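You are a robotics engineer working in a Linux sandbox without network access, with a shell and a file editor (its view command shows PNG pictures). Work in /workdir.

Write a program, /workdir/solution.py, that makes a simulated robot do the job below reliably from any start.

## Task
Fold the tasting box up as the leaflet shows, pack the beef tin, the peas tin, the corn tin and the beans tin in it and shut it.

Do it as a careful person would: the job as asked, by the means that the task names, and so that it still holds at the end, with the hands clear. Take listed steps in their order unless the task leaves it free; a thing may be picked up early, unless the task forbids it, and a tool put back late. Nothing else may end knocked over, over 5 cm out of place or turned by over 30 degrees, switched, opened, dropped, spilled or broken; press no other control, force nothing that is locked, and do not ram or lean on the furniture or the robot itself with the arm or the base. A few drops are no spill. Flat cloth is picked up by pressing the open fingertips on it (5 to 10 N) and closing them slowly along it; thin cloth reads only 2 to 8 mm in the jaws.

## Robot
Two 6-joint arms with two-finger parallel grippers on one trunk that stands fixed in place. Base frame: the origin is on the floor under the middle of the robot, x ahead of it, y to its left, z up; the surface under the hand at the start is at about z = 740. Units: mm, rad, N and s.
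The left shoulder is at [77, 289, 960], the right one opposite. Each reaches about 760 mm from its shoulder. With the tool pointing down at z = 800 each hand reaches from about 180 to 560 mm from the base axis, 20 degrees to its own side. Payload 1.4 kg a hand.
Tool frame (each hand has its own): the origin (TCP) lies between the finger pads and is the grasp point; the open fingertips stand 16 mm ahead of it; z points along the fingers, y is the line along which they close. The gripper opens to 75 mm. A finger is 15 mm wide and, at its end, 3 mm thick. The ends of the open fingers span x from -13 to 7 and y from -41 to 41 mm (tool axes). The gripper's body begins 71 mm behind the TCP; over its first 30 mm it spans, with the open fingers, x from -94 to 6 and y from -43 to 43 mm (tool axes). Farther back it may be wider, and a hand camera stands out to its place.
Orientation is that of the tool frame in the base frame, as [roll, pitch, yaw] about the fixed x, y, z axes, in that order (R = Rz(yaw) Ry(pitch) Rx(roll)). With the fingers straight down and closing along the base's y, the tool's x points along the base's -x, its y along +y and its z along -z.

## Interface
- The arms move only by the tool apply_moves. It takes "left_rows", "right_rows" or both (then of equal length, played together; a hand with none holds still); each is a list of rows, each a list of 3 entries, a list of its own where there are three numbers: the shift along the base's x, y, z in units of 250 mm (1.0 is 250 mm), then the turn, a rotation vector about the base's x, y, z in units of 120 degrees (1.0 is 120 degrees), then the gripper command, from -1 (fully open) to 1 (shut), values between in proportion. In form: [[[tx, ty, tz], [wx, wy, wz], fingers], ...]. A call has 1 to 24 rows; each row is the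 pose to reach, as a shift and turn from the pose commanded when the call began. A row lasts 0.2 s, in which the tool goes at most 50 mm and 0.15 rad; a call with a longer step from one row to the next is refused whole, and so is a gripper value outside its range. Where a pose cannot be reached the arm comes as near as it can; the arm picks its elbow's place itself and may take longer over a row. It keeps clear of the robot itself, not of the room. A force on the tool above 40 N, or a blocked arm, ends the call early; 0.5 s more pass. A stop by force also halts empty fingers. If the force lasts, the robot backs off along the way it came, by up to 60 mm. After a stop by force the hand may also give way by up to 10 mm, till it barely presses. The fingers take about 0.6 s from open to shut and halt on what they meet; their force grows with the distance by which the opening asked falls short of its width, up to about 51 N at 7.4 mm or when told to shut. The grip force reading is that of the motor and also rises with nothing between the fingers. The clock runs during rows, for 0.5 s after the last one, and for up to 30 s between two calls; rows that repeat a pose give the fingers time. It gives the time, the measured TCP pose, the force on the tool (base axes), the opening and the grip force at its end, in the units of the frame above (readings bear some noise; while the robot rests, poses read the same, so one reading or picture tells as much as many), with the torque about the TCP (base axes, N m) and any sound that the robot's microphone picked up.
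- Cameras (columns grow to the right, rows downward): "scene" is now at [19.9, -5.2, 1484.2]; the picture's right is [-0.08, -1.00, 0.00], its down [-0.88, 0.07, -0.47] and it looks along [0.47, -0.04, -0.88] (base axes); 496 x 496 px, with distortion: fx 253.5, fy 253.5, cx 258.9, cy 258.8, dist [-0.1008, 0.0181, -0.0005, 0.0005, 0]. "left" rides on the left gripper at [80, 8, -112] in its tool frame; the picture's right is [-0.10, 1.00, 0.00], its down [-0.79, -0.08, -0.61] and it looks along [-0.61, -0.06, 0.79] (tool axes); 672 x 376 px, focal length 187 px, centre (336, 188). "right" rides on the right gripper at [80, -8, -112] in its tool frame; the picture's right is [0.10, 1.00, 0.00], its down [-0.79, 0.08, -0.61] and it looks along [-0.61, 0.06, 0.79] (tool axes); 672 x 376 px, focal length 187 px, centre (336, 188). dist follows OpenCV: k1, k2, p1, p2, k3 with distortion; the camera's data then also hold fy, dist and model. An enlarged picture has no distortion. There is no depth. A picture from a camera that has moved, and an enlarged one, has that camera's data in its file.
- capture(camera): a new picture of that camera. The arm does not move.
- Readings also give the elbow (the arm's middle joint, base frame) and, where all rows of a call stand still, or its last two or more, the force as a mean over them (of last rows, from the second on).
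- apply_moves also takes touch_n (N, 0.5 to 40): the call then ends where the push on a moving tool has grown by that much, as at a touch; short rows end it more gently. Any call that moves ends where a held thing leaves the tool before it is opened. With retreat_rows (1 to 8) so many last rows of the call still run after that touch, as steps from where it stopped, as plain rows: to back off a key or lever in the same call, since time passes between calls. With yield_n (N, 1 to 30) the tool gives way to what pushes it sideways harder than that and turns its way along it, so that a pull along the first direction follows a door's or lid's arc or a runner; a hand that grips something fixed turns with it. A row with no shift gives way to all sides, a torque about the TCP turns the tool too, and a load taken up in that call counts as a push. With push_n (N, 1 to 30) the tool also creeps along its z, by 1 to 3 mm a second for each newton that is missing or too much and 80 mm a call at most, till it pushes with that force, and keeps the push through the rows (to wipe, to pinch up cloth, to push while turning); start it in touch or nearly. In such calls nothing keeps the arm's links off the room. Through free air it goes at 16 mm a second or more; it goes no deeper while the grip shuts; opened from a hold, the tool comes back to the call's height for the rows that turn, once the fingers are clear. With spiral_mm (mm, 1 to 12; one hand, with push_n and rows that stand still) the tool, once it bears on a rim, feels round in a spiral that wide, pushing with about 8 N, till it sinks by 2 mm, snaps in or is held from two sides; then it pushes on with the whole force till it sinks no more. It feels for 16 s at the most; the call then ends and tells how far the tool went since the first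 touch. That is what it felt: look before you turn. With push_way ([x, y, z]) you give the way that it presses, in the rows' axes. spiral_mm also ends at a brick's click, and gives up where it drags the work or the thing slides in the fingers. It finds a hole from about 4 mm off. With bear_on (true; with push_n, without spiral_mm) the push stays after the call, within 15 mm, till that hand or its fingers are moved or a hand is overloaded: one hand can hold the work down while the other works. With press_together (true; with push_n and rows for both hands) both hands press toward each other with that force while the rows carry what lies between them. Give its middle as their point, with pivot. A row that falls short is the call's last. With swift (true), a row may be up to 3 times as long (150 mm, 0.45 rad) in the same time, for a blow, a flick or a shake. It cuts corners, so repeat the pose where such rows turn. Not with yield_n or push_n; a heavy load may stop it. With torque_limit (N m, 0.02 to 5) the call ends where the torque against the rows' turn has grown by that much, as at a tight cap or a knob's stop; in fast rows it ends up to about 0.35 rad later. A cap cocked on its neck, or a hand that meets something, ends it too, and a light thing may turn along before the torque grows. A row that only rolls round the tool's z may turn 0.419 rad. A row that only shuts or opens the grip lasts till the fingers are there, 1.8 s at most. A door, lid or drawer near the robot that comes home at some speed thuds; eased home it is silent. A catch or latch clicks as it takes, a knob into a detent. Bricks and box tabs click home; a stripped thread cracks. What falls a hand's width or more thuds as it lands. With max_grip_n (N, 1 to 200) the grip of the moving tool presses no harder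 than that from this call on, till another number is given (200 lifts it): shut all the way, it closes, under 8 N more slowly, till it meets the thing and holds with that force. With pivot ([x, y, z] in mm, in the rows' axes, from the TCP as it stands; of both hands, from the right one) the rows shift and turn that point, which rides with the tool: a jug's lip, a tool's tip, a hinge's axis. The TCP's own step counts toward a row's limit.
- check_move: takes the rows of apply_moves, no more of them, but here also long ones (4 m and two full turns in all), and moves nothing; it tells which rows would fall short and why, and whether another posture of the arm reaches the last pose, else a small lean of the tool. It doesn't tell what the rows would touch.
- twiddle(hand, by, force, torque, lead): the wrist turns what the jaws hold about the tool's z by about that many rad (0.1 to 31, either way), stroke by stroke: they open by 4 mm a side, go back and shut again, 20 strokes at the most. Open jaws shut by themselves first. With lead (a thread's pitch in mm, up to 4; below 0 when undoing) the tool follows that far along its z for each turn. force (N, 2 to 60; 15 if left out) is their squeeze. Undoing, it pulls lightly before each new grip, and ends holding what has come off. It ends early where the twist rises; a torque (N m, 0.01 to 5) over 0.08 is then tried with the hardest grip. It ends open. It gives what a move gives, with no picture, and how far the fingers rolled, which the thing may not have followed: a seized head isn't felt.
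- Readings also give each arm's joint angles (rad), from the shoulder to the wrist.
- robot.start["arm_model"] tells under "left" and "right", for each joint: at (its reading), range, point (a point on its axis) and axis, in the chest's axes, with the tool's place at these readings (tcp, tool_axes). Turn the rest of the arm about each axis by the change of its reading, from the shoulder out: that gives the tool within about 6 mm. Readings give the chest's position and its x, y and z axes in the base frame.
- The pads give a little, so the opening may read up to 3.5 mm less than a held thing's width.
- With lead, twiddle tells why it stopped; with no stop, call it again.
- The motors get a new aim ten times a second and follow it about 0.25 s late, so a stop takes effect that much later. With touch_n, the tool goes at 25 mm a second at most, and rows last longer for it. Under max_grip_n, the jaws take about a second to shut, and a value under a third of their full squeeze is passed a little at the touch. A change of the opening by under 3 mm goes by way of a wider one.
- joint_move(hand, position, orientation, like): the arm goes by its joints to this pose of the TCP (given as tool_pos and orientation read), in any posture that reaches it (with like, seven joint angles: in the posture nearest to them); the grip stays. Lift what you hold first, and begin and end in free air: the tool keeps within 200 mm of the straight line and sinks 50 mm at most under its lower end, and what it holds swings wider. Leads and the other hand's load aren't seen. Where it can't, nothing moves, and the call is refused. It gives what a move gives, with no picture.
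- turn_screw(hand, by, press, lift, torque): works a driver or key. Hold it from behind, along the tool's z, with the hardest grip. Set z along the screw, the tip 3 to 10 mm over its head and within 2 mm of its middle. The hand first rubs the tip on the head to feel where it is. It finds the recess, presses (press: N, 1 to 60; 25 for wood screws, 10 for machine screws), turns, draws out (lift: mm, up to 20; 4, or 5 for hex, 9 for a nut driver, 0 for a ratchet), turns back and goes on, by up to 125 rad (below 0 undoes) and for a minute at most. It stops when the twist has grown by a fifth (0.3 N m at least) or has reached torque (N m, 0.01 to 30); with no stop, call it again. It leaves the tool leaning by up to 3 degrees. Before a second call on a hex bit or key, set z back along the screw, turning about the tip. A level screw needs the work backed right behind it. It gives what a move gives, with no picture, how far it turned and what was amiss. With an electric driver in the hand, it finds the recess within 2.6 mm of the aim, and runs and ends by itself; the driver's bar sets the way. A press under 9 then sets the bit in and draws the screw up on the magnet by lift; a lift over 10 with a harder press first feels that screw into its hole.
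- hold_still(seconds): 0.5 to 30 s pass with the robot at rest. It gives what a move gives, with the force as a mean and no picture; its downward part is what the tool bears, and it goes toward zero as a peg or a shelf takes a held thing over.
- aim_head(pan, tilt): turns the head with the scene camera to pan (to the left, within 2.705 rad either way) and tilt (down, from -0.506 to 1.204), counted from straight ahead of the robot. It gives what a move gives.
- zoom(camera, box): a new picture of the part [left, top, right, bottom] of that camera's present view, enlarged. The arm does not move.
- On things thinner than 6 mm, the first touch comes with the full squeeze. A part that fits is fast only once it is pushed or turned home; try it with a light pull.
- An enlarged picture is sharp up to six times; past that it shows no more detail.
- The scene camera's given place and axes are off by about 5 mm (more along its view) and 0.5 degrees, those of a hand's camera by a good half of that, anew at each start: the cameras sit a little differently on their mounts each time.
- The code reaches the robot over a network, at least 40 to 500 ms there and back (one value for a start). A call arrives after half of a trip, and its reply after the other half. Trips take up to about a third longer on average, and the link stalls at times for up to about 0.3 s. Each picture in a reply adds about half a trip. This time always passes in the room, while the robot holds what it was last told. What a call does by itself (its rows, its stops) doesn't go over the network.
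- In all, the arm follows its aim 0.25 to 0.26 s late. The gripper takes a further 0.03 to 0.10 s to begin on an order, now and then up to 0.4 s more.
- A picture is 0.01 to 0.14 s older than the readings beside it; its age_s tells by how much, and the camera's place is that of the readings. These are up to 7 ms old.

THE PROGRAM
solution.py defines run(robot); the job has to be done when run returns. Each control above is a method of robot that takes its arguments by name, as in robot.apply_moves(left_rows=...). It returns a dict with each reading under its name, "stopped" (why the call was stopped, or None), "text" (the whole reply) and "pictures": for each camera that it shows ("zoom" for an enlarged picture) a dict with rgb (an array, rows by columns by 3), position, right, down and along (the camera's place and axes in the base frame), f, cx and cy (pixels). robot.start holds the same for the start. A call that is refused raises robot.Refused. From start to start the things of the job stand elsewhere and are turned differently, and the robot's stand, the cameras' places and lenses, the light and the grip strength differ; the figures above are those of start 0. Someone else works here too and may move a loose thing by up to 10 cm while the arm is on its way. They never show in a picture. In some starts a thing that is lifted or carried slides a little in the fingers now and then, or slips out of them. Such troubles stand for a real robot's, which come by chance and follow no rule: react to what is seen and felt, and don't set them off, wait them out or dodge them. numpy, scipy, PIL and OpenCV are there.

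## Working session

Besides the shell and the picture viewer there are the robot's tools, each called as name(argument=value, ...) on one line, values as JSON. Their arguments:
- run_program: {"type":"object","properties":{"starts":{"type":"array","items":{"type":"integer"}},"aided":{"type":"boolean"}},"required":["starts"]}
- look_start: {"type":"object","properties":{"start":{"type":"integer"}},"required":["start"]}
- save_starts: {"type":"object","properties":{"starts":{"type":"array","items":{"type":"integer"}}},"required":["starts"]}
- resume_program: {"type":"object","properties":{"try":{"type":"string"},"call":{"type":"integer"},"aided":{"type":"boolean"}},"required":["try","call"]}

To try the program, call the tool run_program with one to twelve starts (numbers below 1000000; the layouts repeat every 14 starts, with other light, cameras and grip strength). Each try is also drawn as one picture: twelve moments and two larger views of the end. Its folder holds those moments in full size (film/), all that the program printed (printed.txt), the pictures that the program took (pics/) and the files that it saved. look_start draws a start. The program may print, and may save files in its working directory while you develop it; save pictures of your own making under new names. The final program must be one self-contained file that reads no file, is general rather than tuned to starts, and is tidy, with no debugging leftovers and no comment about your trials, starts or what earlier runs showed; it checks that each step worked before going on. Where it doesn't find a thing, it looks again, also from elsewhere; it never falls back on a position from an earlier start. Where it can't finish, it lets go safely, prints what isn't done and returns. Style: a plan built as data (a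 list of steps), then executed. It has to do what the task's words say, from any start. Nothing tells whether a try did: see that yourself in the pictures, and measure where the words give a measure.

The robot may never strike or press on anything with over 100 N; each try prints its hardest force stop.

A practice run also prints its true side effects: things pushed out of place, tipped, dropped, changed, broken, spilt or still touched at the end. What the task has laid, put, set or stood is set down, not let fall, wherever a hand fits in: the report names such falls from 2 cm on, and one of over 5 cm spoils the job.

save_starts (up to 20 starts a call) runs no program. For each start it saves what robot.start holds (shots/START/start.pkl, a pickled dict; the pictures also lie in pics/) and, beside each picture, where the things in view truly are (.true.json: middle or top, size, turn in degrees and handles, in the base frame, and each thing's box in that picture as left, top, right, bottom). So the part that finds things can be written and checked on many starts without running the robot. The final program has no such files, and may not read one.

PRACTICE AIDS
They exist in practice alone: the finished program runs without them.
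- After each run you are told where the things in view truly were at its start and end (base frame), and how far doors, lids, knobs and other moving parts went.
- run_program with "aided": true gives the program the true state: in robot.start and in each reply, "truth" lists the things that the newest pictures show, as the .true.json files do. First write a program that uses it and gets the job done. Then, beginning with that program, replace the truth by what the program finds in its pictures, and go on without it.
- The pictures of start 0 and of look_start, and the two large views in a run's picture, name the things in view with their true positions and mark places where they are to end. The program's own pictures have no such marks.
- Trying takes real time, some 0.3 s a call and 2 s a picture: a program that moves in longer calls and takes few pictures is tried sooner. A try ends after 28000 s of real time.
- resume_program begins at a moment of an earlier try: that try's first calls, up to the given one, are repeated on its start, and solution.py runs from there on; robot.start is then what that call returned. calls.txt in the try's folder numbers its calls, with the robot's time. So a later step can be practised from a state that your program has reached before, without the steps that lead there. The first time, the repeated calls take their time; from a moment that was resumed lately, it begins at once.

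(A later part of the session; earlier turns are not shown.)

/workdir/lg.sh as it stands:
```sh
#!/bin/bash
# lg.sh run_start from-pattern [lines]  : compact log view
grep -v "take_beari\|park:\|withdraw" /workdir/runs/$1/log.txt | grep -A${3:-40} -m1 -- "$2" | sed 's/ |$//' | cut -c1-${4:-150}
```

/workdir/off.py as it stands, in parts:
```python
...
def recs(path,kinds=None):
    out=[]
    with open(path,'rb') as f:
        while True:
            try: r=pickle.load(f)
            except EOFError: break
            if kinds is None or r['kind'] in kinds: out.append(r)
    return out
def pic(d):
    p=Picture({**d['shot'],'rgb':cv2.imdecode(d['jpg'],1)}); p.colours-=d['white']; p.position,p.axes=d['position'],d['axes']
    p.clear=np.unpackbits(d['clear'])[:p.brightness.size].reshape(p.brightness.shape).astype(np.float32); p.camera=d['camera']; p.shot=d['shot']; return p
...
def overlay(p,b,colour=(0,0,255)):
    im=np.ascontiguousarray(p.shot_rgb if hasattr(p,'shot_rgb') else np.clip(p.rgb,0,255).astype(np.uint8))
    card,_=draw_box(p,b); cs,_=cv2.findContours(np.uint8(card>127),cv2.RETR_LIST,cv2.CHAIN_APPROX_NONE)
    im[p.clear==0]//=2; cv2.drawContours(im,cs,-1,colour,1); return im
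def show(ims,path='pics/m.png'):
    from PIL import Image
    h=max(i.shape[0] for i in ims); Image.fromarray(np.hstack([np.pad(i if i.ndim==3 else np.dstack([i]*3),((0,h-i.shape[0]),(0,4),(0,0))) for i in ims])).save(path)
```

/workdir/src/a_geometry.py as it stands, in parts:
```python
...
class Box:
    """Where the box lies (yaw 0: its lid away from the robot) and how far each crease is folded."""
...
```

```bash
cd /workdir; cat mk.py; cat x5.py | head -30; ls; cat keepcal.py
```

```text
#!/usr/bin/env python3
# mk.py [final] [KEY=value ...] [resume=RUNDIR:step-substring]
import sys,glob,pickle,numpy as np,py_compile
src=''.join(open(f).read() for f in sorted(glob.glob('/workdir/src/[a-y]_*.py')))
if 'final' not in sys.argv:
    o=dict(CHECK='False',TRUE_ANGLES='False',TRUE_TINS='False',TIPS='False',TRIES='9',CALS='None',STOP_AFTER='None',RESUME='None')
    def plain(x):
        if isinstance(x,dict): return {k:plain(v) for k,v in x.items()}
        if isinstance(x,(list,tuple)): return [plain(v) for v in x]
        return x.tolist() if hasattr(x,'tolist') else x
    extra=''
    for a in sys.argv[1:]:
        k,v=a.split('=',1)
        if k=='resume':
            d,name=v.split(':'); f=open(glob.glob(f'/workdir/runs/{d}*/state.pkl')[0],'rb')
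            while name not in (st:=pickle.load(f))['step']: pass
            def plain(x):
                if isinstance(x,dict): return {k:plain(v) for k,v in x.items()}
                if isinstance(x,(list,tuple)): return [plain(v) for v in x]
                return x.tolist() if hasattr(x,'tolist') else x
            o['RESUME']=repr(plain(st)); print('resume at call',st['n'],st['step'])
        elif k=='cals': o['CALS']=repr(plain(pickle.load(open('/workdir/data/cals.pkl','rb'))))
        elif k=='exp': extra=open(v).read()
        else: o[k]=v
    src+='\n'+''.join(f'{k}={v}\n' for k,v in o.items())+open('/workdir/src/z_dev.py').read()+extra
open('/workdir/solution.py','w').write(src); py_compile.compile('/workdir/solution.py',doraise=True)

def probe(job):
    hands=job.hands
    P=[('slide','right',(88,0,32),0,0,NEAR,36),('holdtray','left',(38,-22,0),25,9,OUTWARD,0),('holdtray up','left',(38,-22,110),25,9,OUTWARD,0),('pack','right',(38,-29,10),0,0,OUTWARD,57),('pack up','right',(38,-29,80),0,0,OUTWARD,57),('pack','left',(38,-29,80),0,0,OUTWARD,57),
       ('shut125','right',(10,-10,160),22,20,OUTWARD,40),('shut140','right',(10,-33,130),22,20,OUTWARD,40),('shut152','right',(10,-47,104),22,20,OUTWARD,40),('shut156','right',(8,-53,92),22,20,OUTWARD,40),('shut168','right',(7,-44,58),22,20,OUTWARD,40),
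       ('shut152 t10','right',(10,-47,104),22,10,OUTWARD,40),('ontop','right',(8,-45,63),22,-22,OUTWARD,40),('wing92','right',(81,51,133),0,62,NEAR,0),('wing70','right',(81,105,130),0,56,NEAR,0),('pinch84','right',(30,92,195),20,2,OUTWARD,24),('pinch50','right',(30,180,150),20,50,OUTWARD,0),
       ('sideview','right',(180,-20,70),15,0,OUTWARD,0),('wingpad','right',(55,192,10),21,12,NEAR,20),
       ('lf hold','left',(3,-83,0),12,20,NEAR,0),('lf hold up','left',(20,-110,75),12,20,NEAR,0),('lf pinch','right',(88,-27,96),6,34,NEAR,0),('raise','right',(20,-143,20),18,4,OUTWARD,75),('raise2','right',(20,-110,40),18,17,OUTWARD,75),('roll','right',(30,-170,36),27,15,OUTWARD,0),('roll up','right',(30,-165,120),27,15,OUTWARD,0),('ear','right',(50,-100,22),22,22,compass(305),0)]
    for name,hand,p,lean,tilt,spine,gap in P:
        out=[]
        for y in (-30,30):
            low,high=200,460
            for _ in range(6):
                x=(low+high)/2; way=Box(x,y,0).way(hand,p,pointing(lean,tilt),spine,gap)
                arm=hands.arms[hand]; rows=[hands.row_of(hand,arm.corrected(*arm.reachable(w),-1)) for w in (way.moved(np.array([40,0,0])),way)]
                t=hands.call("check_move",**{hand+"_rows":rows})["text"]
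                if "robot's body" in t: low=x
                else: high=x
            out.append(round(high))
        log("PROBE",name,p,lean,tilt,"least x",out)
    job.notes["probed"]=1; job.tins={"x":1}
PLAN[:]=[Step("probe",probe,(),lambda job:"probed" in job.notes,tries=1)]
__pycache__
an1.py
an2.py
an3.py
an4.py
an5.py
an6.py
an7.py
an8.py
c1.py
c2.py
cal10.py
cal_016_start10.pkl
cal_016_start5.pkl
chk.py
data
e1.py
e10.py
e11.py
e12.py
e13.py
e14.py
e15.py
e16.py
e17.py
e18.py
e19.py
e2.py
e20.py
e21.py
e22.py
e3.py
e4.py
e5.py
e6.py
e7.py
e8.py
e9.py
ed.py
geo.py
keepcal.py
kin.py
last.sh
lg.sh
lib.py
lib2.py
mk.py
mk.sh
mkcal.py
model.py
mont.py
off.py
outl.py
p1.py
p2.py
p3.py
pics
plot.py
r1.py
r2.py
r3.py
r4.py
rect.py
runs
s1.py
shots
sm.sh
solution.py
src
st.py
st2.py
st3.py
st4.py
st5.py
start0
t1.py
t10.py
t11.py
t12.py
t13.py
t14.py
t15.py
t16.py
t17.py
t18.py
t19.py
t2.py
t3.py
t4.py
t5.py
top.py
v1.py
v2.py
x1.py
x2.py
x3.py
x4.py
x5.py
import glob,pickle,os,sys
C=pickle.load(open('data/cals.pkl','rb')) if os.path.exists('data/cals.pkl') else {}
for p in glob.glob(f'runs/{sys.argv[1]}_*/state.pkl'):
    f=open(p,'rb')
    try:
        while (st:=pickle.load(f))['notes'].get('views used',0)<8: pass
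    except EOFError: continue
    C[str([round(x,2) for x in st['model']['left']['at']+st['model']['right']['at']])]={k:st[k] for k in('arms','head')}
pickle.dump(C,open('data/cals.pkl','wb')); print(len(C))
```

```bash
cd /workdir; ./lg.sh 072_start0 "=== shut" 24 170; for s in 19 20 27 21 24 26; do echo "-- $s"; ./lg.sh 073_start$s "=== shut" 200 150 | grep "SEE\|!!\|:1544\|:1537" | head -12; done
```

```text
-- 19
[1173] SEE [322.5,-3.2,0.3] d[4.5,1.8,0.3] mis0.2 BW=92/90 LID=15/17 TK=69/93 RW=99/91 8s
[1180] SEE [322.5,-3.8,0.3] d[3.5,1.2,0.3] mis0.8 BW=96/90 LID=52/58 TK=69/86 RW=99/91 6s
[1191] SEE [322.0,-3.5,0.4] d[4.0,1.5,0.4] mis0.4 BW=96/90 LID=52/58 TK=69/88 RW=99/91 3s
[1207] shut_lid:1537 r p[6,-45,59] e[0,-4,-2] F[-1,-1,1] o40
[1218] SEE FAILED [322.0,-3.5,0.4] d[2.0,1.5,0.4] mis16.0 BW=96/86 LID=52/84 TK=69/92 RW=99/91 87s
!! shut the lid: the box is not seen in the shape it should have
[1230] SEE [324.0,-3.0,1.0] d[4.0,2.0,1.0] mis0.2 BW=90/86 LID=91/80 TK=88/92 RW=99/91 14s
!! The box is folded, packed and shut.
-- 20
[1378] SEE [322.5,0.5,0.4] d[-0.5,-5.5,-0.6] mis0.2 BW=96/90 LID=9/15 TK=68/93 RW=98/92 4s
[1385] SEE [322.2,0.0,0.0] d[-1.8,-6.0,-1.0] mis1.0 BW=97/90 LID=51/59 TK=68/87 RW=98/92 4s
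[1392] SEE [322.5,0.0,0.0] d[-1.5,-6.0,-1.0] mis1.0 BW=97/90 LID=51/59 TK=68/87 RW=98/92 2s
[1410] shut_lid:1537 r p[8,-45,58] e[0,-3,-2] F[-1,0,1] o40
[1421] SEE FAILED [322.5,0.0,0.0] d[-1.5,-6.0,-1.0] mis16.0 BW=97/87 LID=51/87 TK=68/91 LBE=94/89 RW=98/92 95s
!! shut the lid: the box is not seen in the shape it should have
[1433] SEE [323.5,0.8,0.5] d[-0.5,-5.2,-0.5] mis0.2 BW=90/86 LID=90/82 TK=88/92 LBE=94/89 RW=98/92 14s
!! The box is folded, packed and shut.
-- 27
[1186] SEE [338.8,0.8,-2.1] d[-6.2,4.8,-0.1] mis0.4 BW=9/29 LID=33/-1 LBE=93/88 RBE=94/88 3s
!! shut the lid: the lid has slipped off the finger
[1196] SEE [337.8,1.0,-2.1] d[-7.2,5.0,-0.1] mis1.1 BW=25/29 LID=6/-1 TK=74/65 LBE=93/88 RBE=94/88 8s
[1213] SEE [337.8,1.8,-1.3] d[-6.2,4.8,-0.3] mis0.5 BW=10/30 LID=33/-0 TK=74/65 LBE=93/88 RBE=94/88 12s
!! shut the lid: the lid has slipped off the finger
[1223] SEE [337.5,2.2,-1.1] d[-6.5,5.2,-0.1] mis0.9 BW=32/30 LID=-3/-0 TK=77/65 LBE=93/88 RBE=94/88 17s
[1244] SEE [337.0,2.2,-0.9] d[-6.0,5.2,0.1] mis0.5 BW=84/90 LID=18/17 TK=77/92 4s
[1251] SEE [337.2,1.8,-1.1] d[-5.8,4.8,-0.1] mis0.6 BW=96/90 LID=53/57 TK=77/88 4s
[1262] SEE [334.8,1.2,-1.3] d[-6.2,4.2,-0.3] mis0.6 BW=96/90 LID=53/57 TK=77/93 2s
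[1280] shut_lid:1537 r p[9,-45,58] e[0,-3,-1] F[-2,1,0] o40 | LID=80 TK=101
[1286] SEE [334.5,1.2,-1.5] d[-6.5,4.2,-0.5] mis1.7 BW=96/90 LID=82/84 TK=77/93 2s
[1288] shut_lid:1544 r p[7,-40,63] e[-3,8,4] F[3,0,1] o40 | LID=82 box[346,-2,-1] peas[320,38,3] corn[383,-39,3] beans[320,-38,3]
-- 21
[1165] SEE [336.2,-8.8,0.9] d[-4.8,-0.8,-0.1] mis0.1 BW=88/90 LID=18/15 TK=70/90 LBE=100/90 RBE=95/90 RW=97/92 3s
[1172] SEE [336.2,-9.0,0.8] d[-4.8,-1.0,-0.2] mis0.4 BW=98/90 LID=47/57 TK=70/86 LBE=100/90 RBE=95/90 RW=97/92 8s
[1183] SEE [336.0,-9.0,0.7] d[-5.0,-1.0,-0.3] mis0.4 BW=98/90 LID=47/57 TK=70/87 LBE=100/90 RBE=95/90 RW=97/92 2s
[1203] shut_lid:1537 r p[9,-43,57] e[1,-3,-2] F[-2,1,0] o40 | LID=81
[1209] SEE [335.5,-9.2,0.7] d[-5.5,-1.2,-0.3] mis1.9 BW=98/90 LID=100/85 TK=70/103 LBE=100/90 RBE=95/90 RW=97/92 4s
[1211] shut_lid:1544 r p[8,-42,63] e[-2,6,4] F[2,-1,1] o40 | TK=93 box[344,-7,1] beef[385,30,3]
[1213] shut_lid:1544 r p[7,-41,66] e[-3,7,3] F[2,-2,2] o40
[1215] shut_lid:1544 r p[7,-39,67] e[-3,7,2] F[1,-1,2] o40 | LID=85 corn[385,-43,3]
[1217] shut_lid:1544 r p[8,-37,67] e[-2,5,0] F[2,-2,1] o40 | LID=87 TK=91
[1219] shut_lid:1544 r p[8,-38,63] e[-2,2,1] F[-1,1,1] o40 | LID=90 TK=89
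[1239] SEE [340.8,-7.2,0.5] d[-4.2,-1.2,-0.5] mis0.6 BW=94/88 LID=88/94 TK=71/86 LBE=100/90 RBE=95/90 RW=97/92 12s
!! The box is folded, packed and shut.
-- 24
[1158] SEE [333.8,-8.2,0.9] d[-1.2,0.8,-0.1] mis0.1 WT=90/85 IW=90/94 BW=89/90 LID=21/19 TK=66/87 RW=96/91 5s
[1165] SEE [333.8,-8.5,0.6] d[-1.2,0.5,-0.4] mis0.4 WT=90/85 IW=90/94 BW=94/90 LID=57/59 TK=66/82 RW=96/91 4s
[1176] SEE [333.8,-8.8,0.6] d[-1.2,0.2,-0.4] mis0.2 WT=90/85 IW=90/94 TK=66/82 RW=96/91 2s
[1194] shut_lid:1537 r p[8,-45,59] e[0,-5,-2] F[-1,1,-1] o40
[1200] SEE [334.8,-8.8,0.4] d[-2.2,0.2,-0.6] mis1.8 WT=90/85 IW=90/94 LID=82/84 TK=66/92 RW=96/91 3s
[1202] shut_lid:1544 r p[6,-39,64] e[-4,9,4] F[1,-1,2] o40 | box[343,-7,0] beef[381,28,3] peas[317,31,3] corn[383,-41,3] beans[318,-43,3]
[1204] shut_lid:1544 r p[6,-38,66] e[-4,10,3] F[0,0,1] o40
[1206] shut_lid:1544 r p[7,-40,67] e[-3,7,2] F[2,-3,1] o39
[1208] shut_lid:1544 r p[8,-38,67] e[-2,5,0] F[0,-2,1] o39 | LID=87
[1210] shut_lid:1544 r p[8,-38,63] e[-2,2,2] F[1,-4,1] o39 | LID=90 TK=89
[1230] SEE [341.5,-6.2,0.1] d[-1.5,0.8,0.1] mis1.1 WT=90/85 IW=90/94 BW=96/87 LID=84/94 TK=74/86 RW=96/91 14s
!! The box is folded, packed and shut.
-- 26
[1287] SEE [332.5,-15.5,1.3] d[-3.5,5.5,-0.7] mis0.4 BW=84/90 LID=21/12 TK=68/96 RW=100/93 4s
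[1294] SEE [333.0,-15.8,1.5] d[-3.0,5.2,-0.5] mis0.2 BW=94/90 LID=60/58 TK=68/87 RW=100/93 8s
[1305] SEE [332.8,-15.8,1.4] d[-4.2,5.2,-0.6] mis0.1 TK=68/88 RW=100/93 2s
[1323] shut_lid:1537 r p[8,-44,57] e[0,-3,-3] F[-2,2,0] o41
[1329] SEE [333.0,-16.0,1.4] d[-4.0,5.0,-0.6] mis1.6 LID=83/86 TK=68/98 RW=100/93 7s
[1331] shut_lid:1544 r p[6,-39,63] e[-4,9,4] F[1,-2,2] o40 | LID=84 TK=92 box[345,-19,2] beef[387,19,3] peas[320,18,3] corn[387,-54,3] beans[321,-57,3
[1333] shut_lid:1544 r p[6,-39,65] e[-4,8,2] F[1,-1,2] o40
[1335] shut_lid:1544 r p[8,-40,67] e[-2,6,1] F[1,-2,2] o40 | LID=86
[1337] shut_lid:1544 r p[9,-38,67] e[-1,5,0] F[1,-2,1] o40 | LID=88
[1339] shut_lid:1544 r p[9,-38,63] e[-1,2,1] F[2,-3,2] o40 | LID=91 TK=88
[1359] SEE [341.0,-12.8,1.2] d[-4.0,6.2,-0.8] mis0.8 BW=94/88 LID=88/95 TK=88/85 RBE=94/89 RW=100/93 15s
!! The box is folded, packed and shut.
```

```bash
cd /workdir; ./lg.sh 073_start15 "=== roll" 110 190
```

```text
=== roll the inner wall down into its slots (call 640, 1251 s real, 761 s robot)
=== raise the front wall (call 640, 1251 s real, 761 s robot)
[642] hold_side:1244 l p[-111,-7,76] e[-1,-2,2] F[1,1,1] o44
[643] SEE [429.5,1.0,-6.5] d[1.5,-6.0,0.5] mis1.3 LBE=92/86 RS=86/76 2s
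[645] hold_side:1247 l p[-94,-6,24] e[-2,-1,2] F[0,0,2] o44
[647] hold_side:1247 l p[-94,-6,21] e[-2,-2,0] F[-2,-4,2] o44
[649] hold_side:1248 l p[-93,-6,21] e[-2,-2,0] F[-1,-3,2] o14
[651] hold_side:1249 l p[-93,-6,21] e[-2,-2,0] F[0,-1,2] o2
[653] hold_side:1250 l p[-92,-8,18] e[-1,-3,-3] F[-6,-2,22] o2 | LS=71 box[429,5,-6]
[654] SEE [430.5,0.5,-5.9] d[1.5,-4.5,0.1] mis1.6 FW=43/43 LBE=92/86 RS=86/76 3s
[656] roll_front:1278 r p[31,-168,120] e[1,0,0] F[-1,1,0] o0
[658] roll_front:1283 r p[28,-141,52] e[-2,-4,-3] F[0,-1,-2] o0 | RFE=76 RS=75 LFE=72 FW=51 box[429,3,-6]
[660] roll_front:1284 r p[29,-103,80] e[-1,-1,0] F[2,-3,0] o0 | RFE=84 LFE=83 FW=72 WT=3
[662] straighten:1258 l p[-82,-6,21] e[3,1,3] F[-1,-1,14] o2 | LFE=89 LS=92
[664] straighten:1260 l p[-82,-7,20] e[2,1,2] F[-1,1,22] o2
[666] roll_front:1287 r p[30,-84,84] e[0,-3,-1] F[2,-3,1] o0 | RFE=88 FW=84 IW=3
[668] roll_front:1287 r p[31,-69,83] e[1,-9,-1] F[1,-6,1] o0 | RFE=92 FW=91 WT=9 IW=7
[670] roll_front:1288 r p[31,-58,78] e[1,-11,-1] F[2,-7,3] o0 | RFE=95 WT=23 IW=13
[672] roll_front:1294 r p[30,-60,62] e[0,-3,1] F[1,-1,6] o44 | RFE=98 RS=82 WT=54 IW=14
[674] roll_front:1294 r p[30,-57,50] e[0,-2,1] F[1,-1,5] o48 | RS=85 WT=67 IW=18
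[676] roll_front:1294 r p[29,-57,38] e[-1,-1,2] F[0,-4,6] o46 | RFE=95 WT=69 IW=34
[678] roll_front:1294 r p[29,-59,34] e[-1,-3,3] F[4,-5,6] o38 | RS=87 IW=48
[680] roll_front:1294 r p[28,-62,28] e[-2,-3,4] F[2,-3,6] o32 | RFE=92 WT=71 IW=64
[682] roll_front:1294 r p[27,-66,21] e[-3,-3,2] F[-1,0,4] o26 | RFE=90 FW=88 WT=81 IW=69
[684] roll_front:1297 l p[-83,-7,20] e[0,0,-2] F[-1,-1,18] o2
[686] roll_front:1298 l p[-83,-5,12] e[-1,2,-11] F[0,0,2] o30 | LS=88
[688] roll_front:1299 l p[-81,-1,69] e[1,6,-18] F[0,1,-1] o30
[690] SEE [435.8,-2.2,-5.1] d[5.8,-4.2,-0.1] mis1.5 WT=90/81 IW=90/69 LBE=92/86 3s
[692] roll_front:1302 l p[-68,-72,77] e[-5,-4,-3] F[2,3,-1] o0
[694] roll_front:1303 l p[-63,-68,62] e[0,0,2] F[0,-1,2] o0
[696] roll_front:1303 l p[-63,-69,58] e[0,-1,0] F[-1,-3,2] o0
[698] roll_front:1303 l p[-63,-67,59] e[0,0,-1] F[0,-2,0] o0
[700] roll_front:1306 l p[-62,-67,41] e[0,0,-19] F[0,0,2] o0
[702] roll_front:1307 r p[27,-68,7] e[-3,-5,2] F[2,-5,2] o30 | RS=89 IW=76 box[432,-1,-4]
[704] roll_front:1309 r p[26,-70,6] e[-4,0,2] F[-1,0,0] o21 | WT=74 IW=93 box[435,-2,-4] STOP stopped in row 2 (right hand): the held thing left the tool; the commanded pose is now the measu
[706] roll_front:1309 r p[27,-69,6] e[-3,0,1] F[0,1,1] o21
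[708] roll_front:1309 r p[26,-71,6] e[-4,-1,1] F[0,1,1] o15 | WT=70 IW=108 box[438,-2,-3] STOP stopped in row 2 (right hand): the held thing left the tool; the commanded pose is now the meas
[710] roll_front:1309 r p[27,-70,5] e[-3,0,1] F[-2,1,0] o12 | FW=90
[712] roll_front:1309 r p[27,-70,5] e[-3,0,1] F[-2,1,2] o9 | IW=112
[714] roll_front:1309 r p[27,-70,5] e[-3,0,1] F[0,-1,2] o9 | WT=68
[716] roll_front:1309 r p[27,-70,5] e[-3,0,1] F[-2,0,4] o8
[718] roll_front:1310 r p[28,-71,5] e[-2,-1,1] F[-1,2,1] o30 | FW=88 WT=66 IW=90 BW=0 box[430,-4,-3]
[720] roll_front:1306 l p[-52,-60,13] e[10,7,-28] F[1,1,8] o0 | IW=93
[722] roll_front:1307 r p[29,-70,5] e[-1,-6,3] F[2,-6,4] o30 | IW=95
[724] roll_front:1309 r p[27,-74,5] e[-3,-4,3] F[1,0,4] o18 | LFE=91 FW=90 WT=70 IW=101 STOP stopped in row 2 (right hand): the held thing left the tool; the commanded pose is now the measur
[726] roll_front:1309 r p[28,-74,5] e[-2,-4,2] F[0,0,8] o18
[728] roll_front:1309 r p[27,-75,5] e[-3,-5,3] F[0,-1,5] o13 | IW=108 box[432,-3,-3]
[730] roll_front:1309 r p[27,-75,5] e[-3,-5,3] F[2,-6,7] o9 | IW=112
[732] roll_front:1309 r p[28,-75,5] e[-2,-5,3] F[-1,-2,8] o9
[734] roll_front:1309 r p[28,-75,5] e[-2,-5,3] F[-1,-4,8] o9
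[736] roll_front:1310 r p[27,-75,5] e[-3,-5,3] F[2,-4,7] o30 | LFE=90 FW=89 WT=68 IW=99
[738] roll_front:1306 l p[-41,-60,2] e[11,1,-11] F[2,2,22] o0
[740] roll_front:1307 r p[28,-67,6] e[-2,-3,0] F[1,-5,2] o30
[742] roll_front:1309 r p[28,-72,6] e[-2,-2,-1] F[-2,2,1] o18 | IW=102
[744] roll_front:1309 r p[27,-75,6] e[-3,-5,0] F[1,1,1] o15 | IW=108 STOP stopped in row 2 (right hand): the held thing left the tool; the commanded pose is now the measured one
[746] roll_front:1309 r p[28,-74,7] e[-2,-4,0] F[-4,1,-1] o12
[748] roll_front:1309 r p[28,-74,6] e[-2,-4,0] F[-3,0,0] o9 | FW=90 WT=70 IW=110
[750] roll_front:1309 r p[28,-74,6] e[-2,-4,0] F[-1,-4,1] o9
[752] roll_front:1309 r p[28,-74,6] e[-2,-4,0] F[1,-6,0] o9
[754] roll_front:1310 r p[29,-71,6] e[-1,-1,0] F[-1,1,0] o29 | WT=68 IW=101
[756] roll_front:1306 l p[-39,-61,-1] e[2,-2,-2] F[2,1,22] o0
[758] roll_front:1307 r p[30,-68,5] e[0,-4,4] F[3,-5,9] o29
[760] roll_front:1309 r p[28,-74,5] e[-2,-4,5] F[1,0,5] o21 | box[433,-1,-2] STOP stopped in row 2 (right hand): the held thing left the tool; the commanded pose is now the measured one
[762] roll_front:1309 r p[28,-74,4] e[-2,-4,4] F[5,-4,11] o18 | IW=103
[764] roll_front:1309 r p[28,-76,5] e[-2,-6,5] F[1,-1,4] o12 | IW=111 STOP stopped in row 2 (right hand): the held thing left the tool; the commanded pose is now the measured one
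[766] roll_front:1309 r p[29,-75,4] e[-1,-5,4] F[0,-1,12] o12
[768] roll_front:1309 r p[28,-74,4] e[-2,-5,4] F[2,-2,11] o10 | WT=70
[770] roll_front:1309 r p[29,-74,4] e[-1,-4,4] F[0,-2,10] o9
[772] roll_front:1309 r p[28,-74,4] e[-2,-4,4] F[2,-5,14] o8
[774] roll_front:1310 r p[28,-82,5] e[-2,-12,5] F[3,-6,14] o29
[776] roll_front:1313 r p[50,-65,58] e[-5,5,-2] F[-2,2,0] o30 | WT=67 IW=103
[778] roll_front:1314 l p[-38,-61,-2] e[1,1,-1] F[4,1,21] o0
[788] side_view:857 r p[182,-23,71] e[2,-3,1] F[-1,0,1] o0
[793] SEE [399.0,12.8,-7.2] d[-5.0,-4.2,0.8] mis1.2 FW=57/52 WT=60/48 IW=18/64 LS=90/83 LFE=90/82 LBE=92/86 RS=90/85 RFE=90/84 16s
=== raise the front wall (call 793, 1637 s real, 902 s robot)
[794] TIN beef scene [332,239,28] d[-2.8,-4.8,0.0,-0.5]
[794] TIN peas scene [452,239,-26] d[-4.2,-5.0,0.0,0.0]
[795] TIN corn scene [502,-324,18] d[-3.5,-2.2,0.0,0.0]
[795] TIN beans scene [350,-258,108] d[-2.0,-2.8,0.0,0.5]
[797] slide_box:1056 r p[85,-3,82] e[-1,-3,5] F[0,-1,1] o36
[799] slide_box:1057 r p[85,-2,36] e[-2,-2,4] F[2,-1,1] o36
[801] slide_box:1057 r p[86,-1,32] e[-2,-3,3] F[3,-4,1] o36
[803] slide_box:1058 r p[85,-1,32] e[-3,-2,3] F[2,-2,2] o2 | RFE=87 RS=90
[805] slide_box:1059 r p[96,43,33] e[1,-4,4] F[4,-6,2] o2 | box[438,0,-2]
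[807] slide_box:1060 r p[96,45,31] e[0,-1,2] F[2,-4,1] o36 | RFE=84 RS=85
[811] SEE [432.5,-0.8,-2.8] d[-5.5,-0.8,-0.8] mis0.8 FW=57/51 WT=60/47 IW=18/64 LS=90/83 LFE=90/82 LBE=92/86 RS=82/85 RFE=90/84 6s
[813] hold_side:1244 l p[-112,-6,76] e[-2,-1,2] F[-1,-1,1] o44
[814] SEE [432.5,-0.5,-2.6] d[-5.5,-0.5,-0.6] mis0.6 FW=57/51 WT=60/47 IW=18/64 LS=90/83 LFE=90/82 LBE=92/86 RFE=90/84 1s
[816] hold_side:1247 l p[-94,-5,24] e[-2,0,2] F[0,-1,1] o44
[818] hold_side:1247 l p[-93,-5,22] e[-2,0,2] F[0,-2,1] o44
[820] hold_side:1248 l p[-94,-5,21] e[-2,0,1] F[-2,-4,2] o14 | LS=77 WT=44 IW=61 box[437,2,-3]
[822] hold_side:1249 l p[-92,-5,22] e[0,0,1] F[-1,0,1] o2 | LS=72 FW=49 WT=43 IW=59
[824] hold_side:1250 l p[-91,-6,18] e[0,-2,-3] F[-8,-4,23] o2 | LFE=80
[825] SEE [434.0,0.2,-3.0] d[-4.0,-0.8,-0.0] mis1.0 FW=52/49 WT=60/42 IW=18/58 LS=90/70 LFE=90/80 LBE=92/86 RFE=90/83 4s
[827] roll_front:1278 r p[33,-170,118] e[3,-2,-2] F[3,-1,0] o0 | LS=70 box[438,0,-2]
[829] straighten:1258 l p[-81,-7,22] e[1,1,4] F[-2,0,13] o2 | LFE=88 LS=92
[831] straighten:1260 l p[-81,-8,20] e[1,0,3] F[-1,-2,21] o2
[833] roll_front:1281 r p[30,-56,51] e[0,-5,-3] F[1,-5,1] o70 | RFE=86 RS=83 FW=70 WT=46 IW=62
[835] roll_front:1294 r p[29,-53,63] e[-1,4,2] F[3,-3,2] o44 | RFE=82 FW=50 IW=64
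[837] roll_front:1294 r p[29,-53,55] e[-1,2,7] F[3,-3,18] o49 | RFE=88 RS=90 FW=48 WT=55 IW=68
[839] roll_front:1294 r p[30,-56,48] e[0,0,13] F[10,-8,38] o47 | WT=60 IW=63
[841] roll_front:1294 r p[28,-59,53] e[-2,-2,21] F[3,-1,16] o38 | RFE=89 STOP stopped in row 2 (right hand): the force on the tool passed its limit at 42 N (the readings are from after the
!! roll the inner wall down into its slots: stopped in row 2 (right hand): the force on the tool passed its limit at 42 N (the readings are from after the stop); the commanded pose is now th
[853] side_view:857 r p[182,-23,71] e[2,-3,1] F[-1,0,2] o0
[858] SEE [434.0,-0.8,-3.4] d[-4.0,-0.8,-1.4] mis0.9 FW=50/47 WT=100/48 IW=100/63 LS=90/82 LFE=90/80 LBE=92/86 RFE=90/82 23s
=== raise the front wall (call 858, 1825 s real, 993 s robot)
[860] hold_side:1244 l p[-112,-7,74] e[-2,-2,-1] F[0,0,2] o44
[861] SEE [434.8,-0.2,-2.9] d[-3.2,-0.2,-0.9] mis0.7 WT=100/48 IW=100/63 LS=90/82 LFE=90/80 LBE=92/86 RFE=90/82 2s
[863] hold_side:1247 l p[-95,-6,24] e[-2,-1,2] F[0,0,2] o44
[865] hold_side:1247 l p[-93,-6,21] e[-2,-2,1] F[-2,-5,0] o44
[867] hold_side:1248 l p[-93,-5,21] e[-2,-1,1] F[0,-1,3] o14 | LS=78 WT=45 IW=62 box[437,2,-3]
```

```bash
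cd /workdir; for s in 14 15 17 18 19 20 21 22 23 24 26 27; do echo "-- $s"; ./lg.sh 073_start$s "=== roll" 60 175 | awk '/roll_front:1313/{print;exit} /SEE/{n++; if(n>1)print} /:1298|:1299|:1306|HEARD/{print}' | sed 's/roll_front//; s/STOP.*HEARD/HEARD/' | cut -c1-135; done
```

```text
-- 14
[587] SEE [437.5,-3.8,-3.0] d[3.5,4.2,1.0] mis0.9 FW=45/43 LS=76/71 RS=84/77 3s
[619] :1298 l p[-82,-5,24] e[1,1,0] F[-1,0,0] o30 | FW=89
[621] :1299 l p[-83,-4,72] e[0,3,-17] F[0,1,-2] o30
[623] SEE [438.0,-7.2,-2.2] d[2.0,3.8,0.8] mis0.6 WT=90/97 IW=90/52 2s
[629] :1306 l p[-63,-71,45] e[0,-3,-15] F[-2,1,9] o0
[637] :1309 r p[25,-67,6] e[-5,3,2] F[2,-3,3] o9 | IW=100 WT=80 HEARD click, click
[645] :1313 r p[53,-70,64] e[-2,0,0] F[-1,0,-2] o30
-- 15
[654] SEE [430.5,0.5,-5.9] d[1.5,-4.5,0.1] mis1.6 FW=43/43 LBE=92/86 RS=86/76 3s
[686] :1298 l p[-83,-5,12] e[-1,2,-11] F[0,0,2] o30 | LS=88
[688] :1299 l p[-81,-1,69] e[1,6,-18] F[0,1,-1] o30
[690] SEE [435.8,-2.2,-5.1] d[5.8,-4.2,-0.1] mis1.5 WT=90/81 IW=90/69 LBE=92/86 3s
[700] :1306 l p[-62,-67,41] e[0,0,-19] F[0,0,2] o0
[720] :1306 l p[-52,-60,13] e[10,7,-28] F[1,1,8] o0 | IW=93
[738] :1306 l p[-41,-60,2] e[11,1,-11] F[2,2,22] o0
[756] :1306 l p[-39,-61,-1] e[2,-2,-2] F[2,1,22] o0
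-- 17
[585] SEE [423.2,12.0,-1.5] d[-10.8,3.0,0.5] mis1.0 FW=45/41 LS=80/71 RS=75/68 RBE=92/87 3s
[623] :1298 l p[-83,-5,14] e[0,1,-11] F[0,0,2] o30 | LS=88
[625] :1299 l p[-82,0,71] e[0,6,-18] F[1,1,-2] o30
[627] SEE [424.0,10.5,-0.9] d[-11.0,3.5,0.1] mis0.9 WT=90/73 IW=90/75 RBE=92/87 2s
[635] :1306 l p[-64,-70,48] e[-3,-2,-11] F[-5,2,17] o0 | IW=68 WT=79
[649] :1310 r p[29,-68,6] e[-1,2,2] F[1,-1,2] o30 | IW=96 WT=83 HEARD click, click
[651] :1313 r p[54,-66,62] e[-1,4,-2] F[0,-1,-1] o30
-- 18
[613] SEE [436.2,5.5,-6.0] d[-5.8,5.5,-0.0] mis1.2 FW=44/42 RS=84/74 3s
[647] :1298 l p[-85,-5,11] e[-2,0,-12] F[-1,-2,0] o30
[649] :1299 l p[-81,2,71] e[2,7,-17] F[1,2,-2] o30
[651] SEE [436.2,2.0,-5.0] d[-6.8,4.0,1.0] mis0.6 WT=90/98 IW=90/47 2s
[659] :1306 l p[-62,-71,45] e[1,-4,-13] F[-3,0,10] o0 | IW=48
[667] :1309 r p[24,-68,7] e[-6,2,3] F[0,-2,3] o9 | WT=82 box[445,-3,-4] HEARD click, click
[675] :1313 r p[50,-67,63] e[-5,3,-1] F[-2,2,0] o30
-- 19
[607] SEE [445.2,-9.0,-3.1] d[5.2,2.0,-0.1] mis1.8 FW=43/43 LS=77/72 LBE=93/89 RS=84/73 5s
[641] :1298 l p[-82,-3,11] e[1,2,-12] F[-2,-4,0] o30 | FW=88 WT=96 box[440,-15,-2]
[643] :1299 l p[-82,-6,71] e[1,-1,-17] F[-1,0,-1] o30 | LS=90 IW=54
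[645] SEE [443.0,-14.8,-1.8] d[4.0,1.2,0.2] mis0.1 WT=90/96 IW=90/49 LBE=93/88 2s
[653] :1306 l p[-62,-70,45] e[-1,-2,-14] F[-3,2,12] o0 | IW=52
[667] :1310 r p[29,-71,5] e[-1,-1,1] F[1,-2,1] o30 | WT=82 IW=97 HEARD click, click
[669] :1313 r p[55,-66,62] e[0,4,-2] F[0,-1,-2] o30
-- 20
[782] SEE [431.8,3.2,1.6] d[-3.2,-6.8,-0.4] mis1.5 FW=43/41 RS=86/73 4s
[816] :1298 l p[-84,-5,13] e[-1,0,-11] F[1,1,1] o30
[818] :1299 l p[-83,0,71] e[0,5,-18] F[0,0,-1] o30
[820] SEE [432.8,-0.8,2.4] d[-3.2,-8.8,-0.6] mis0.6 WT=90/98 IW=90/48 2s
[828] :1306 l p[-64,-69,44] e[-3,-1,-15] F[-4,0,10] o0 | IW=50
[842] :1310 r p[27,-73,6] e[-3,-3,2] F[1,-1,6] o30 | IW=95 WT=84 HEARD click, click
[844] :1313 r p[52,-68,63] e[-3,2,-1] F[0,0,-2] o30
-- 21
[613] SEE [422.8,0.8,0.3] d[-7.2,-2.2,0.3] mis1.4 FW=47/44 LS=82/71 RS=84/76 3s
[645] :1298 l p[-83,-6,13] e[-1,0,-11] F[-3,-4,1] o30
[647] :1299 l p[-82,-1,72] e[1,5,-17] F[0,1,-1] o30
[649] SEE [422.5,-3.2,0.7] d[-7.5,-3.2,-0.3] mis0.8 WT=90/98 IW=90/46 2s
[655] :1306 l p[-64,-70,46] e[-1,-2,-14] F[-3,1,11] o0
[669] :1310 r p[28,-68,6] e[-2,2,2] F[0,0,1] o30 | WT=83 IW=96 HEARD click, click
[671] :1313 r p[54,-67,62] e[-1,3,-2] F[-1,1,-1] o30
-- 22
[621] SEE [426.5,15.8,-6.4] d[-2.5,5.8,0.6] mis1.1 FW=46/43 LS=83/71 RS=82/74 3s
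[653] :1298 l p[-83,-3,11] e[1,2,-12] F[-2,-4,1] o30 | IW=66 WT=83 FW=88 RFE=89 box[431,7,-6]
[655] :1299 l p[-82,-3,69] e[1,2,-18] F[-1,-1,-2] o30 | IW=68
[657] SEE [426.0,10.8,-5.7] d[-3.0,4.8,0.3] mis0.7 WT=90/81 IW=90/64 3s
[665] :1306 l p[-62,-68,49] e[0,-1,-10] F[-2,1,5] o0 | IW=59 WT=90 STOP stopped in row 4 (right hand): the held thing left the tool; th
[667] :1306 l p[-60,-68,51] e[2,-1,-8] F[-1,0,-2] o0
[681] :1310 r p[26,-66,8] e[-4,4,4] F[0,-1,1] o29 | IW=96 WT=83 HEARD click, click
[683] :1313 r p[49,-63,65] e[-6,7,1] F[-2,2,-1] o29
-- 23
[594] SEE [458.5,16.5,2.4] d[1.5,-4.5,0.4] mis1.4 FW=44/40 LS=78/71 RS=82/71 3s
[626] :1298 l p[-83,-6,18] e[-1,0,-6] F[1,0,-2] o30 | LS=89 IW=58 STOP stopped in row 1 (right hand): the held thing left the tool; the
[628] :1298 l p[-83,-5,24] e[-1,0,1] F[1,1,-2] o30 | IW=63 box[460,18,3]
[630] :1299 l p[-81,-5,91] e[1,0,2] F[0,0,-2] o30 | IW=58 WT=83
[632] SEE [462.2,12.2,3.0] d[2.2,-3.8,0.0] mis0.6 WT=90/83 IW=90/63 3s
[638] :1306 l p[-63,-70,47] e[0,-2,-13] F[-4,0,10] o0 | IW=60
[652] :1310 r p[23,-65,12] e[-7,5,8] F[0,0,0] o30 | IW=97 WT=82 HEARD click, click
[654] :1313 r p[49,-62,66] e[-6,8,2] F[-1,2,-2] o30
-- 24
[593] SEE [428.8,5.0,0.0] d[-6.2,2.0,0.0] mis1.9 FW=45/31 LS=77/72 2s
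[604] SEE [430.8,4.5,0.0] d[-4.2,1.5,0.0] mis0.6 FW=34/31 LS=77/71 3s
[638] :1298 l p[-83,-5,23] e[0,1,0] F[-1,-1,0] o30 | LS=88
[640] :1299 l p[-82,-2,74] e[2,4,-14] F[0,1,-2] o30
[642] SEE [429.8,2.8,-0.1] d[-5.2,0.8,-0.1] mis0.7 WT=90/73 IW=90/75 2s
[650] :1306 l p[-63,-70,46] e[-2,-2,-13] F[-6,0,15] o0 | WT=76 IW=71
[666] :1306 l p[-61,-69,46] e[2,1,-1] F[-8,0,21] o0 | IW=108
[680] :1310 r p[32,-77,4] e[2,-7,2] F[1,-1,4] o29 | WT=82 IW=98 HEARD click, click
[682] :1313 r p[52,-68,61] e[-3,2,-1] F[-2,2,0] o29 | IW=96 box[435,-1,1]
-- 26
[731] SEE [435.0,-8.0,-4.0] d[-6.0,5.0,0.0] mis1.1 FW=43/41 RS=84/74 4s
[771] :1298 l p[-84,-6,13] e[0,0,-11] F[-1,-1,1] o30 | IW=61 LS=89
[773] :1299 l p[-85,-5,72] e[-1,1,-16] F[0,2,-2] o30 | IW=67 box[442,-16,-3]
[775] SEE [436.2,-11.0,-3.2] d[-6.8,5.0,-0.2] mis0.6 IW=90/67 2s
[781] :1306 l p[-63,-71,46] e[0,-3,-14] F[-4,0,11] o0 | IW=59 WT=92 box[444,-18,-3]
[795] :1310 r p[26,-68,7] e[-4,2,3] F[-1,0,-2] o30 | IW=97 WT=82 HEARD click, click
[797] :1313 r p[52,-66,63] e[-3,4,-1] F[0,0,-1] o30
-- 27
[589] SEE [427.5,12.0,-2.0] d[-9.5,5.0,-0.0] mis1.2 FW=43/40 LS=81/71 RS=78/70 4s
[621] :1298 l p[-82,-4,24] e[0,2,0] F[0,0,1] o30 | LS=89 WT=86 box[440,4,-1]
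[623] :1299 l p[-83,-7,76] e[0,-1,-12] F[1,2,-2] o30 | IW=59
[625] SEE [429.5,7.5,-0.8] d[-10.5,4.5,0.2] mis0.8 WT=90/86 IW=90/61 2s
[637] :1306 l p[-63,-70,48] e[-7,-6,-13] F[-5,1,16] o0 | IW=57 WT=90
[651] :1310 r p[24,-64,10] e[-6,6,6] F[0,0,0] o30 | IW=98 WT=81 HEARD click, click
[653] :1313 r p[50,-61,64] e[-5,9,0] F[-1,1,-1] o30
```

```bash
cd /workdir; cat > v3.py <<'E'
from off import *
rows=[]
for run in ('073_start14','073_start19','073_start18'):
    r=recs(f'runs/{run}/rec.pkl',['box'])[-1]; b=Box(*r['after'][0],r['after'][1]); ps=[pic(d) for d in r['pics']]
    ims=[overlay(p,b) for p in ps]; ims[0]=cv2.resize(ims[0],(376,376)); rows.append(np.hstack(ims))
show([np.vstack(rows)])
E
python3 v3.py
```

```text
(no output)
```

View /workdir/pics/m.png

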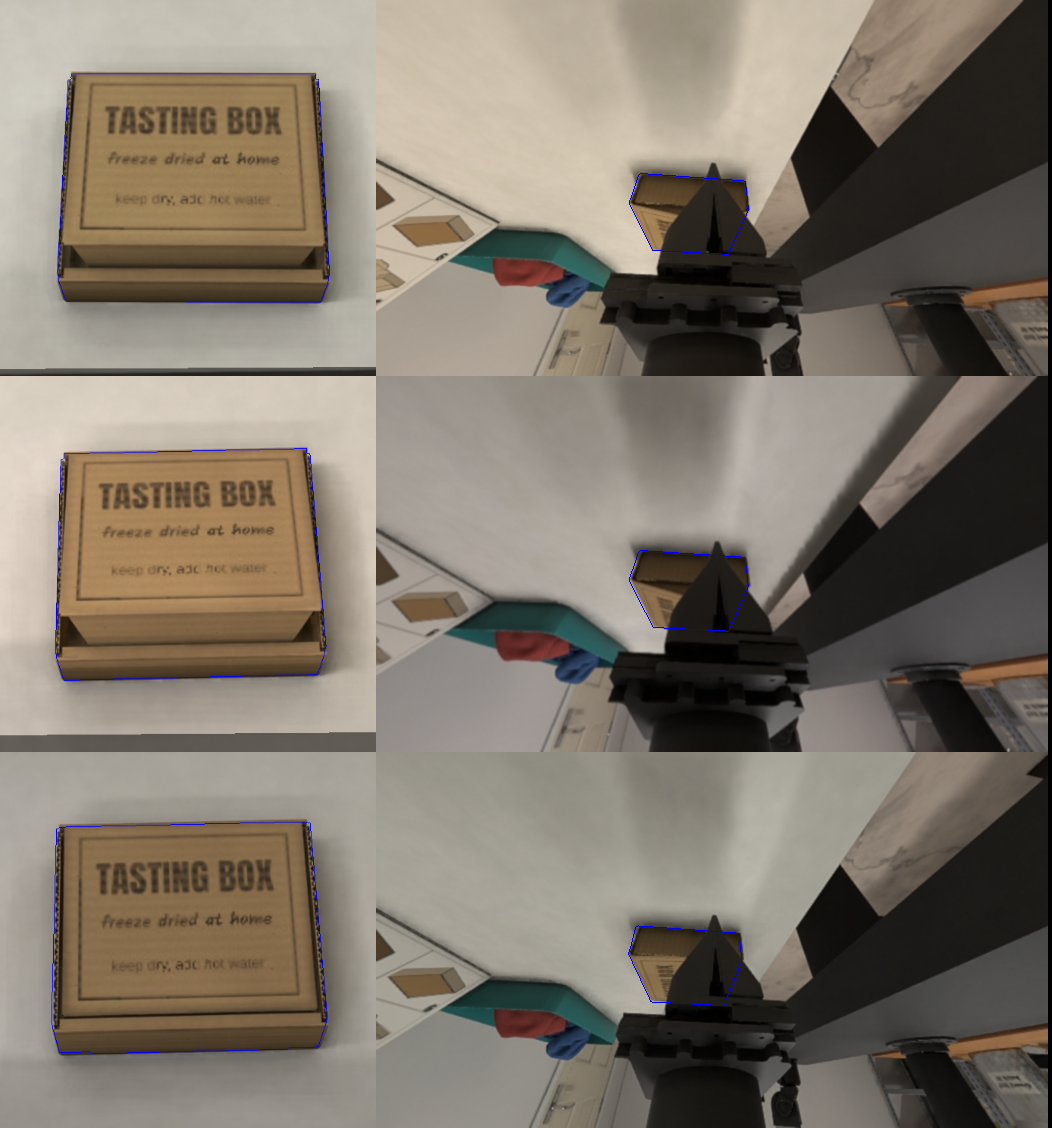

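```bash
cd /workdir; for s in 19 22; do ./lg.sh 073_start$s "=== raise the back" 16 170; done; ./lg.sh 073_start17 "=== fold the tuck" 26 230; grep -h "^!!" runs/073_start*/log.txt | cut -c1-110 | sort | uniq -c
```

```text
=== raise the back wall (call 864, 1717 s real, 1088 s robot)
[866] hold_down:1079 l p[-43,-23,59] e[-5,-1,-1] F[-1,-1,2] o0
[868] hold_down:1080 l p[-41,-23,15] e[-3,-1,0] F[-1,-2,2] o0
[870] hold_down:1081 l p[-41,-21,2] e[-3,1,-13] F[0,1,5] o0 | box[321,-10,0] STOP stopped in row 4 (left hand): the force on the tool passed its limit at 45 N (the readin
!! raise the back wall: stopped in row 4 (left hand): the force on the tool passed its limit at 45 N (the readings are from after the stop); the commanded pose is now the
[876] SEE [324.8,-8.0,-0.1] d[3.8,2.0,-0.1] mis0.7 BW=0/0 LBE=93/88 3s
[878] hold_down:1079 l p[-42,-23,61] e[-4,-1,1] F[0,0,2] o0
[880] hold_down:1080 l p[-40,-22,15] e[-2,0,0] F[0,-1,1] o0
[882] hold_down:1081 l p[-44,-24,-3] e[-6,-2,-18] F[-7,-7,35] o0
[883] SEE [324.0,-7.2,-0.1] d[3.0,2.8,-0.1] mis0.6 LBE=93/88 2s
[885] raise_back:1333 r p[78,190,87] e[-3,-1,2] F[1,-1,2] o30
[887] raise_back:1334 r p[80,212,18] e[-1,-3,0] F[2,-6,2] o30
[889] raise_back:1334 r p[80,218,20] e[-2,1,1] F[2,-5,1] o30
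[891] raise_back:1334 r p[82,214,16] e[0,-1,-1] F[-2,3,0] o30
[893] raise_back:1335 r p[83,215,17] e[1,0,-1] F[-2,4,2] o3 | RW=90
[895] raise_back:1338 r p[84,192,70] e[2,0,-5] F[-2,5,-4] o3 | LID=5
[897] raise_back:1338 r p[84,149,113] e[2,-1,-5] F[-3,5,-3] o3 | box[321,-12,-1]
=== raise the back wall (call 882, 1563 s real, 1070 s robot)
[884] hold_down:1079 l p[-41,-23,61] e[-3,-1,1] F[0,1,2] o0
[886] hold_down:1080 l p[-41,-23,16] e[-3,-1,1] F[0,0,2] o0
[888] hold_down:1081 l p[-40,-21,4] e[-2,1,-11] F[1,0,6] o0 | box[327,-9,0] STOP stopped in row 4 (left hand): the force on the tool passed its limit at 41 N (the reading
!! raise the back wall: stopped in row 4 (left hand): the force on the tool passed its limit at 41 N (the readings are from after the stop); the commanded pose is now the
[894] SEE [327.0,-3.5,-0.3] d[0.0,5.5,-0.3] mis0.8 BW=0/0 3s
[896] hold_down:1079 l p[-41,-24,61] e[-3,-2,1] F[0,0,1] o0
[898] hold_down:1080 l p[-40,-22,16] e[-2,0,1] F[0,0,2] o0
[900] hold_down:1081 l p[-43,-26,-1] e[-5,-4,-16] F[-8,-8,35] o0
[901] SEE [326.2,-2.8,-0.4] d[-0.8,6.2,-0.4] mis0.5  2s
[903] raise_back:1333 r p[79,191,83] e[-2,0,-1] F[3,-5,1] o30
[905] raise_back:1334 r p[82,214,19] e[1,-1,0] F[2,-6,2] o30
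[907] raise_back:1335 r p[83,217,19] e[2,2,0] F[0,0,0] o3 | RW=90
[909] raise_back:1338 r p[84,194,70] e[3,1,-5] F[-2,6,-2] o3 | LID=6 box[327,-11,-1]
[911] raise_back:1338 r p[84,150,114] e[3,-1,-5] F[-2,5,-3] o3
[913] raise_back:1338 r p[84,106,132] e[3,0,-6] F[0,2,-3] o3 | LID=5
[915] raise_back:1338 r p[84,77,135] e[3,0,-7] F[0,4,-4] o3
=== fold the tuck flap (call 882, 1401 s real, 921 s robot)
=== raise the back wall (call 882, 1401 s real, 921 s robot)
[884] hold_down:1079 l p[-41,-22,63] e[-3,0,3] F[0,1,2] o0
[886] hold_down:1080 l p[-40,-22,16] e[-2,0,1] F[1,0,2] o0
[888] hold_down:1081 l p[-43,-25,-1] e[-5,-3,-16] F[-8,-8,32] o0
[889] SEE [336.0,-3.0,0.7] d[-7.0,4.0,-0.3] mis0.1  2s
[891] fold_tuck:1360 r p[71,237,130] e[4,-3,1] F[-1,-1,1] o75
[893] fold_tuck:1361 r p[32,252,72] e[2,-4,0] F[2,-6,0] o75
[895] fold_tuck:1361 r p[29,260,75] e[0,1,2] F[3,-7,1] o75 | LID=-2
[897] fold_tuck:1361 r p[31,254,67] e[1,-2,-4] F[-2,5,0] o75
[899] fold_tuck:1362 r p[27,90,195] e[-3,9,0] F[-1,2,1] o36 | BW=76 LID=7 box[344,-8,1]
[901] fold_tuck:1365 r p[28,98,195] e[-2,6,2] F[2,-3,-1] o24
[903] fold_tuck:1365 r p[32,88,190] e[1,0,-3] F[-3,4,1] o24 | BW=78
[905] fold_tuck:1365 r p[29,93,196] e[-1,2,1] F[3,-5,-3] o24
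[907] fold_tuck:1366 r p[29,92,196] e[-1,1,1] F[-1,3,4] o2 | TK=8
[909] fold_tuck:1370 r p[29,115,189] e[-1,0,0] F[1,4,3] o2 | BW=66 LID=11 TK=32
[911] fold_tuck:1370 r p[29,149,172] e[-1,-1,0] F[-1,2,2] o2 | LID=8 TK=63
[913] fold_tuck:1370 r p[30,179,149] e[0,-1,-1] F[0,-1,3] o2 | LID=5 TK=88
[915] fold_tuck:1370 r p[30,195,130] e[0,-2,-1] F[-1,0,2] o2 | TK=103
[917] fold_tuck:1370 r p[31,202,118] e[1,-2,-1] F[-1,0,3] o2 | LID=3 TK=116
[919] fold_tuck:1370 r p[31,210,105] e[1,-1,-3] F[-2,-1,2] o2 | TK=127
[921] fold_tuck:1371 r p[31,211,107] e[1,0,-1] F[1,-2,3] o70 | LID=-1 TK=64
[923] fold_tuck:1373 r p[36,196,107] e[-7,0,-62] F[-1,2,-2] o70 | SHORT right hand would fall short: row 2, 3, 4 (row 2: the arm would meet the other arm; short by 23.0 mm and 0.0 rad; another posture of the arm reaches the last p
!! fold the tuck flap: a hand did not get where it was sent
[930] SEE [337.8,-5.8,0.3] d[-7.2,3.2,0.3] mis0.2 BW=25/66 TK=66/64 5s
=== pack the beef tin (call 930, 1475 s real, 970 s robot)
[931] TIN beef scene [386,425,-15] d[-10.8,2.0,0.0,-0.5]
      1 !! Not done: roll the inner wall down into its slots; fold the lid's right wing; fold the lid's left wing; rai
      3 !! Not done: shut the lid
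      8 !! The box is folded, packed and shut.
      1 !! fold the tuck flap: a hand did not get where it was sent
      1 !! fold the tuck flap: the finger has missed the lid's end
      1 !! pack the corn tin: stopped in row 14 (right hand): the held thing left the tool; the commanded pose is now 
      1 !! pack the peas tin: the tin has come down on something
      1 !! raise the back wall: stopped in row 4 (left hand): the force on the tool passed its limit at 41 N (the read
      1 !! raise the back wall: stopped in row 4 (left hand): the force on the tool passed its limit at 45 N (the read
      1 !! roll the inner wall down into its slots: stopped in row 2 (right hand): the force on the tool passed its li
      1 !! roll the inner wall down into its slots: stopped in row 3 (right hand): the force on the tool passed its li
      2 !! shut the lid: a hand did not get where it was sent
      1 !! shut the lid: the box and the tins will not stay where they are slid
      7 !! shut the lid: the box is not seen in the shape it should have
      7 !! shut the lid: the lid has slipped off the finger
      1 !! shut the lid: the peas tin has been moved
      2 !! while withdrawing: a hand did not get where it was sent
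```

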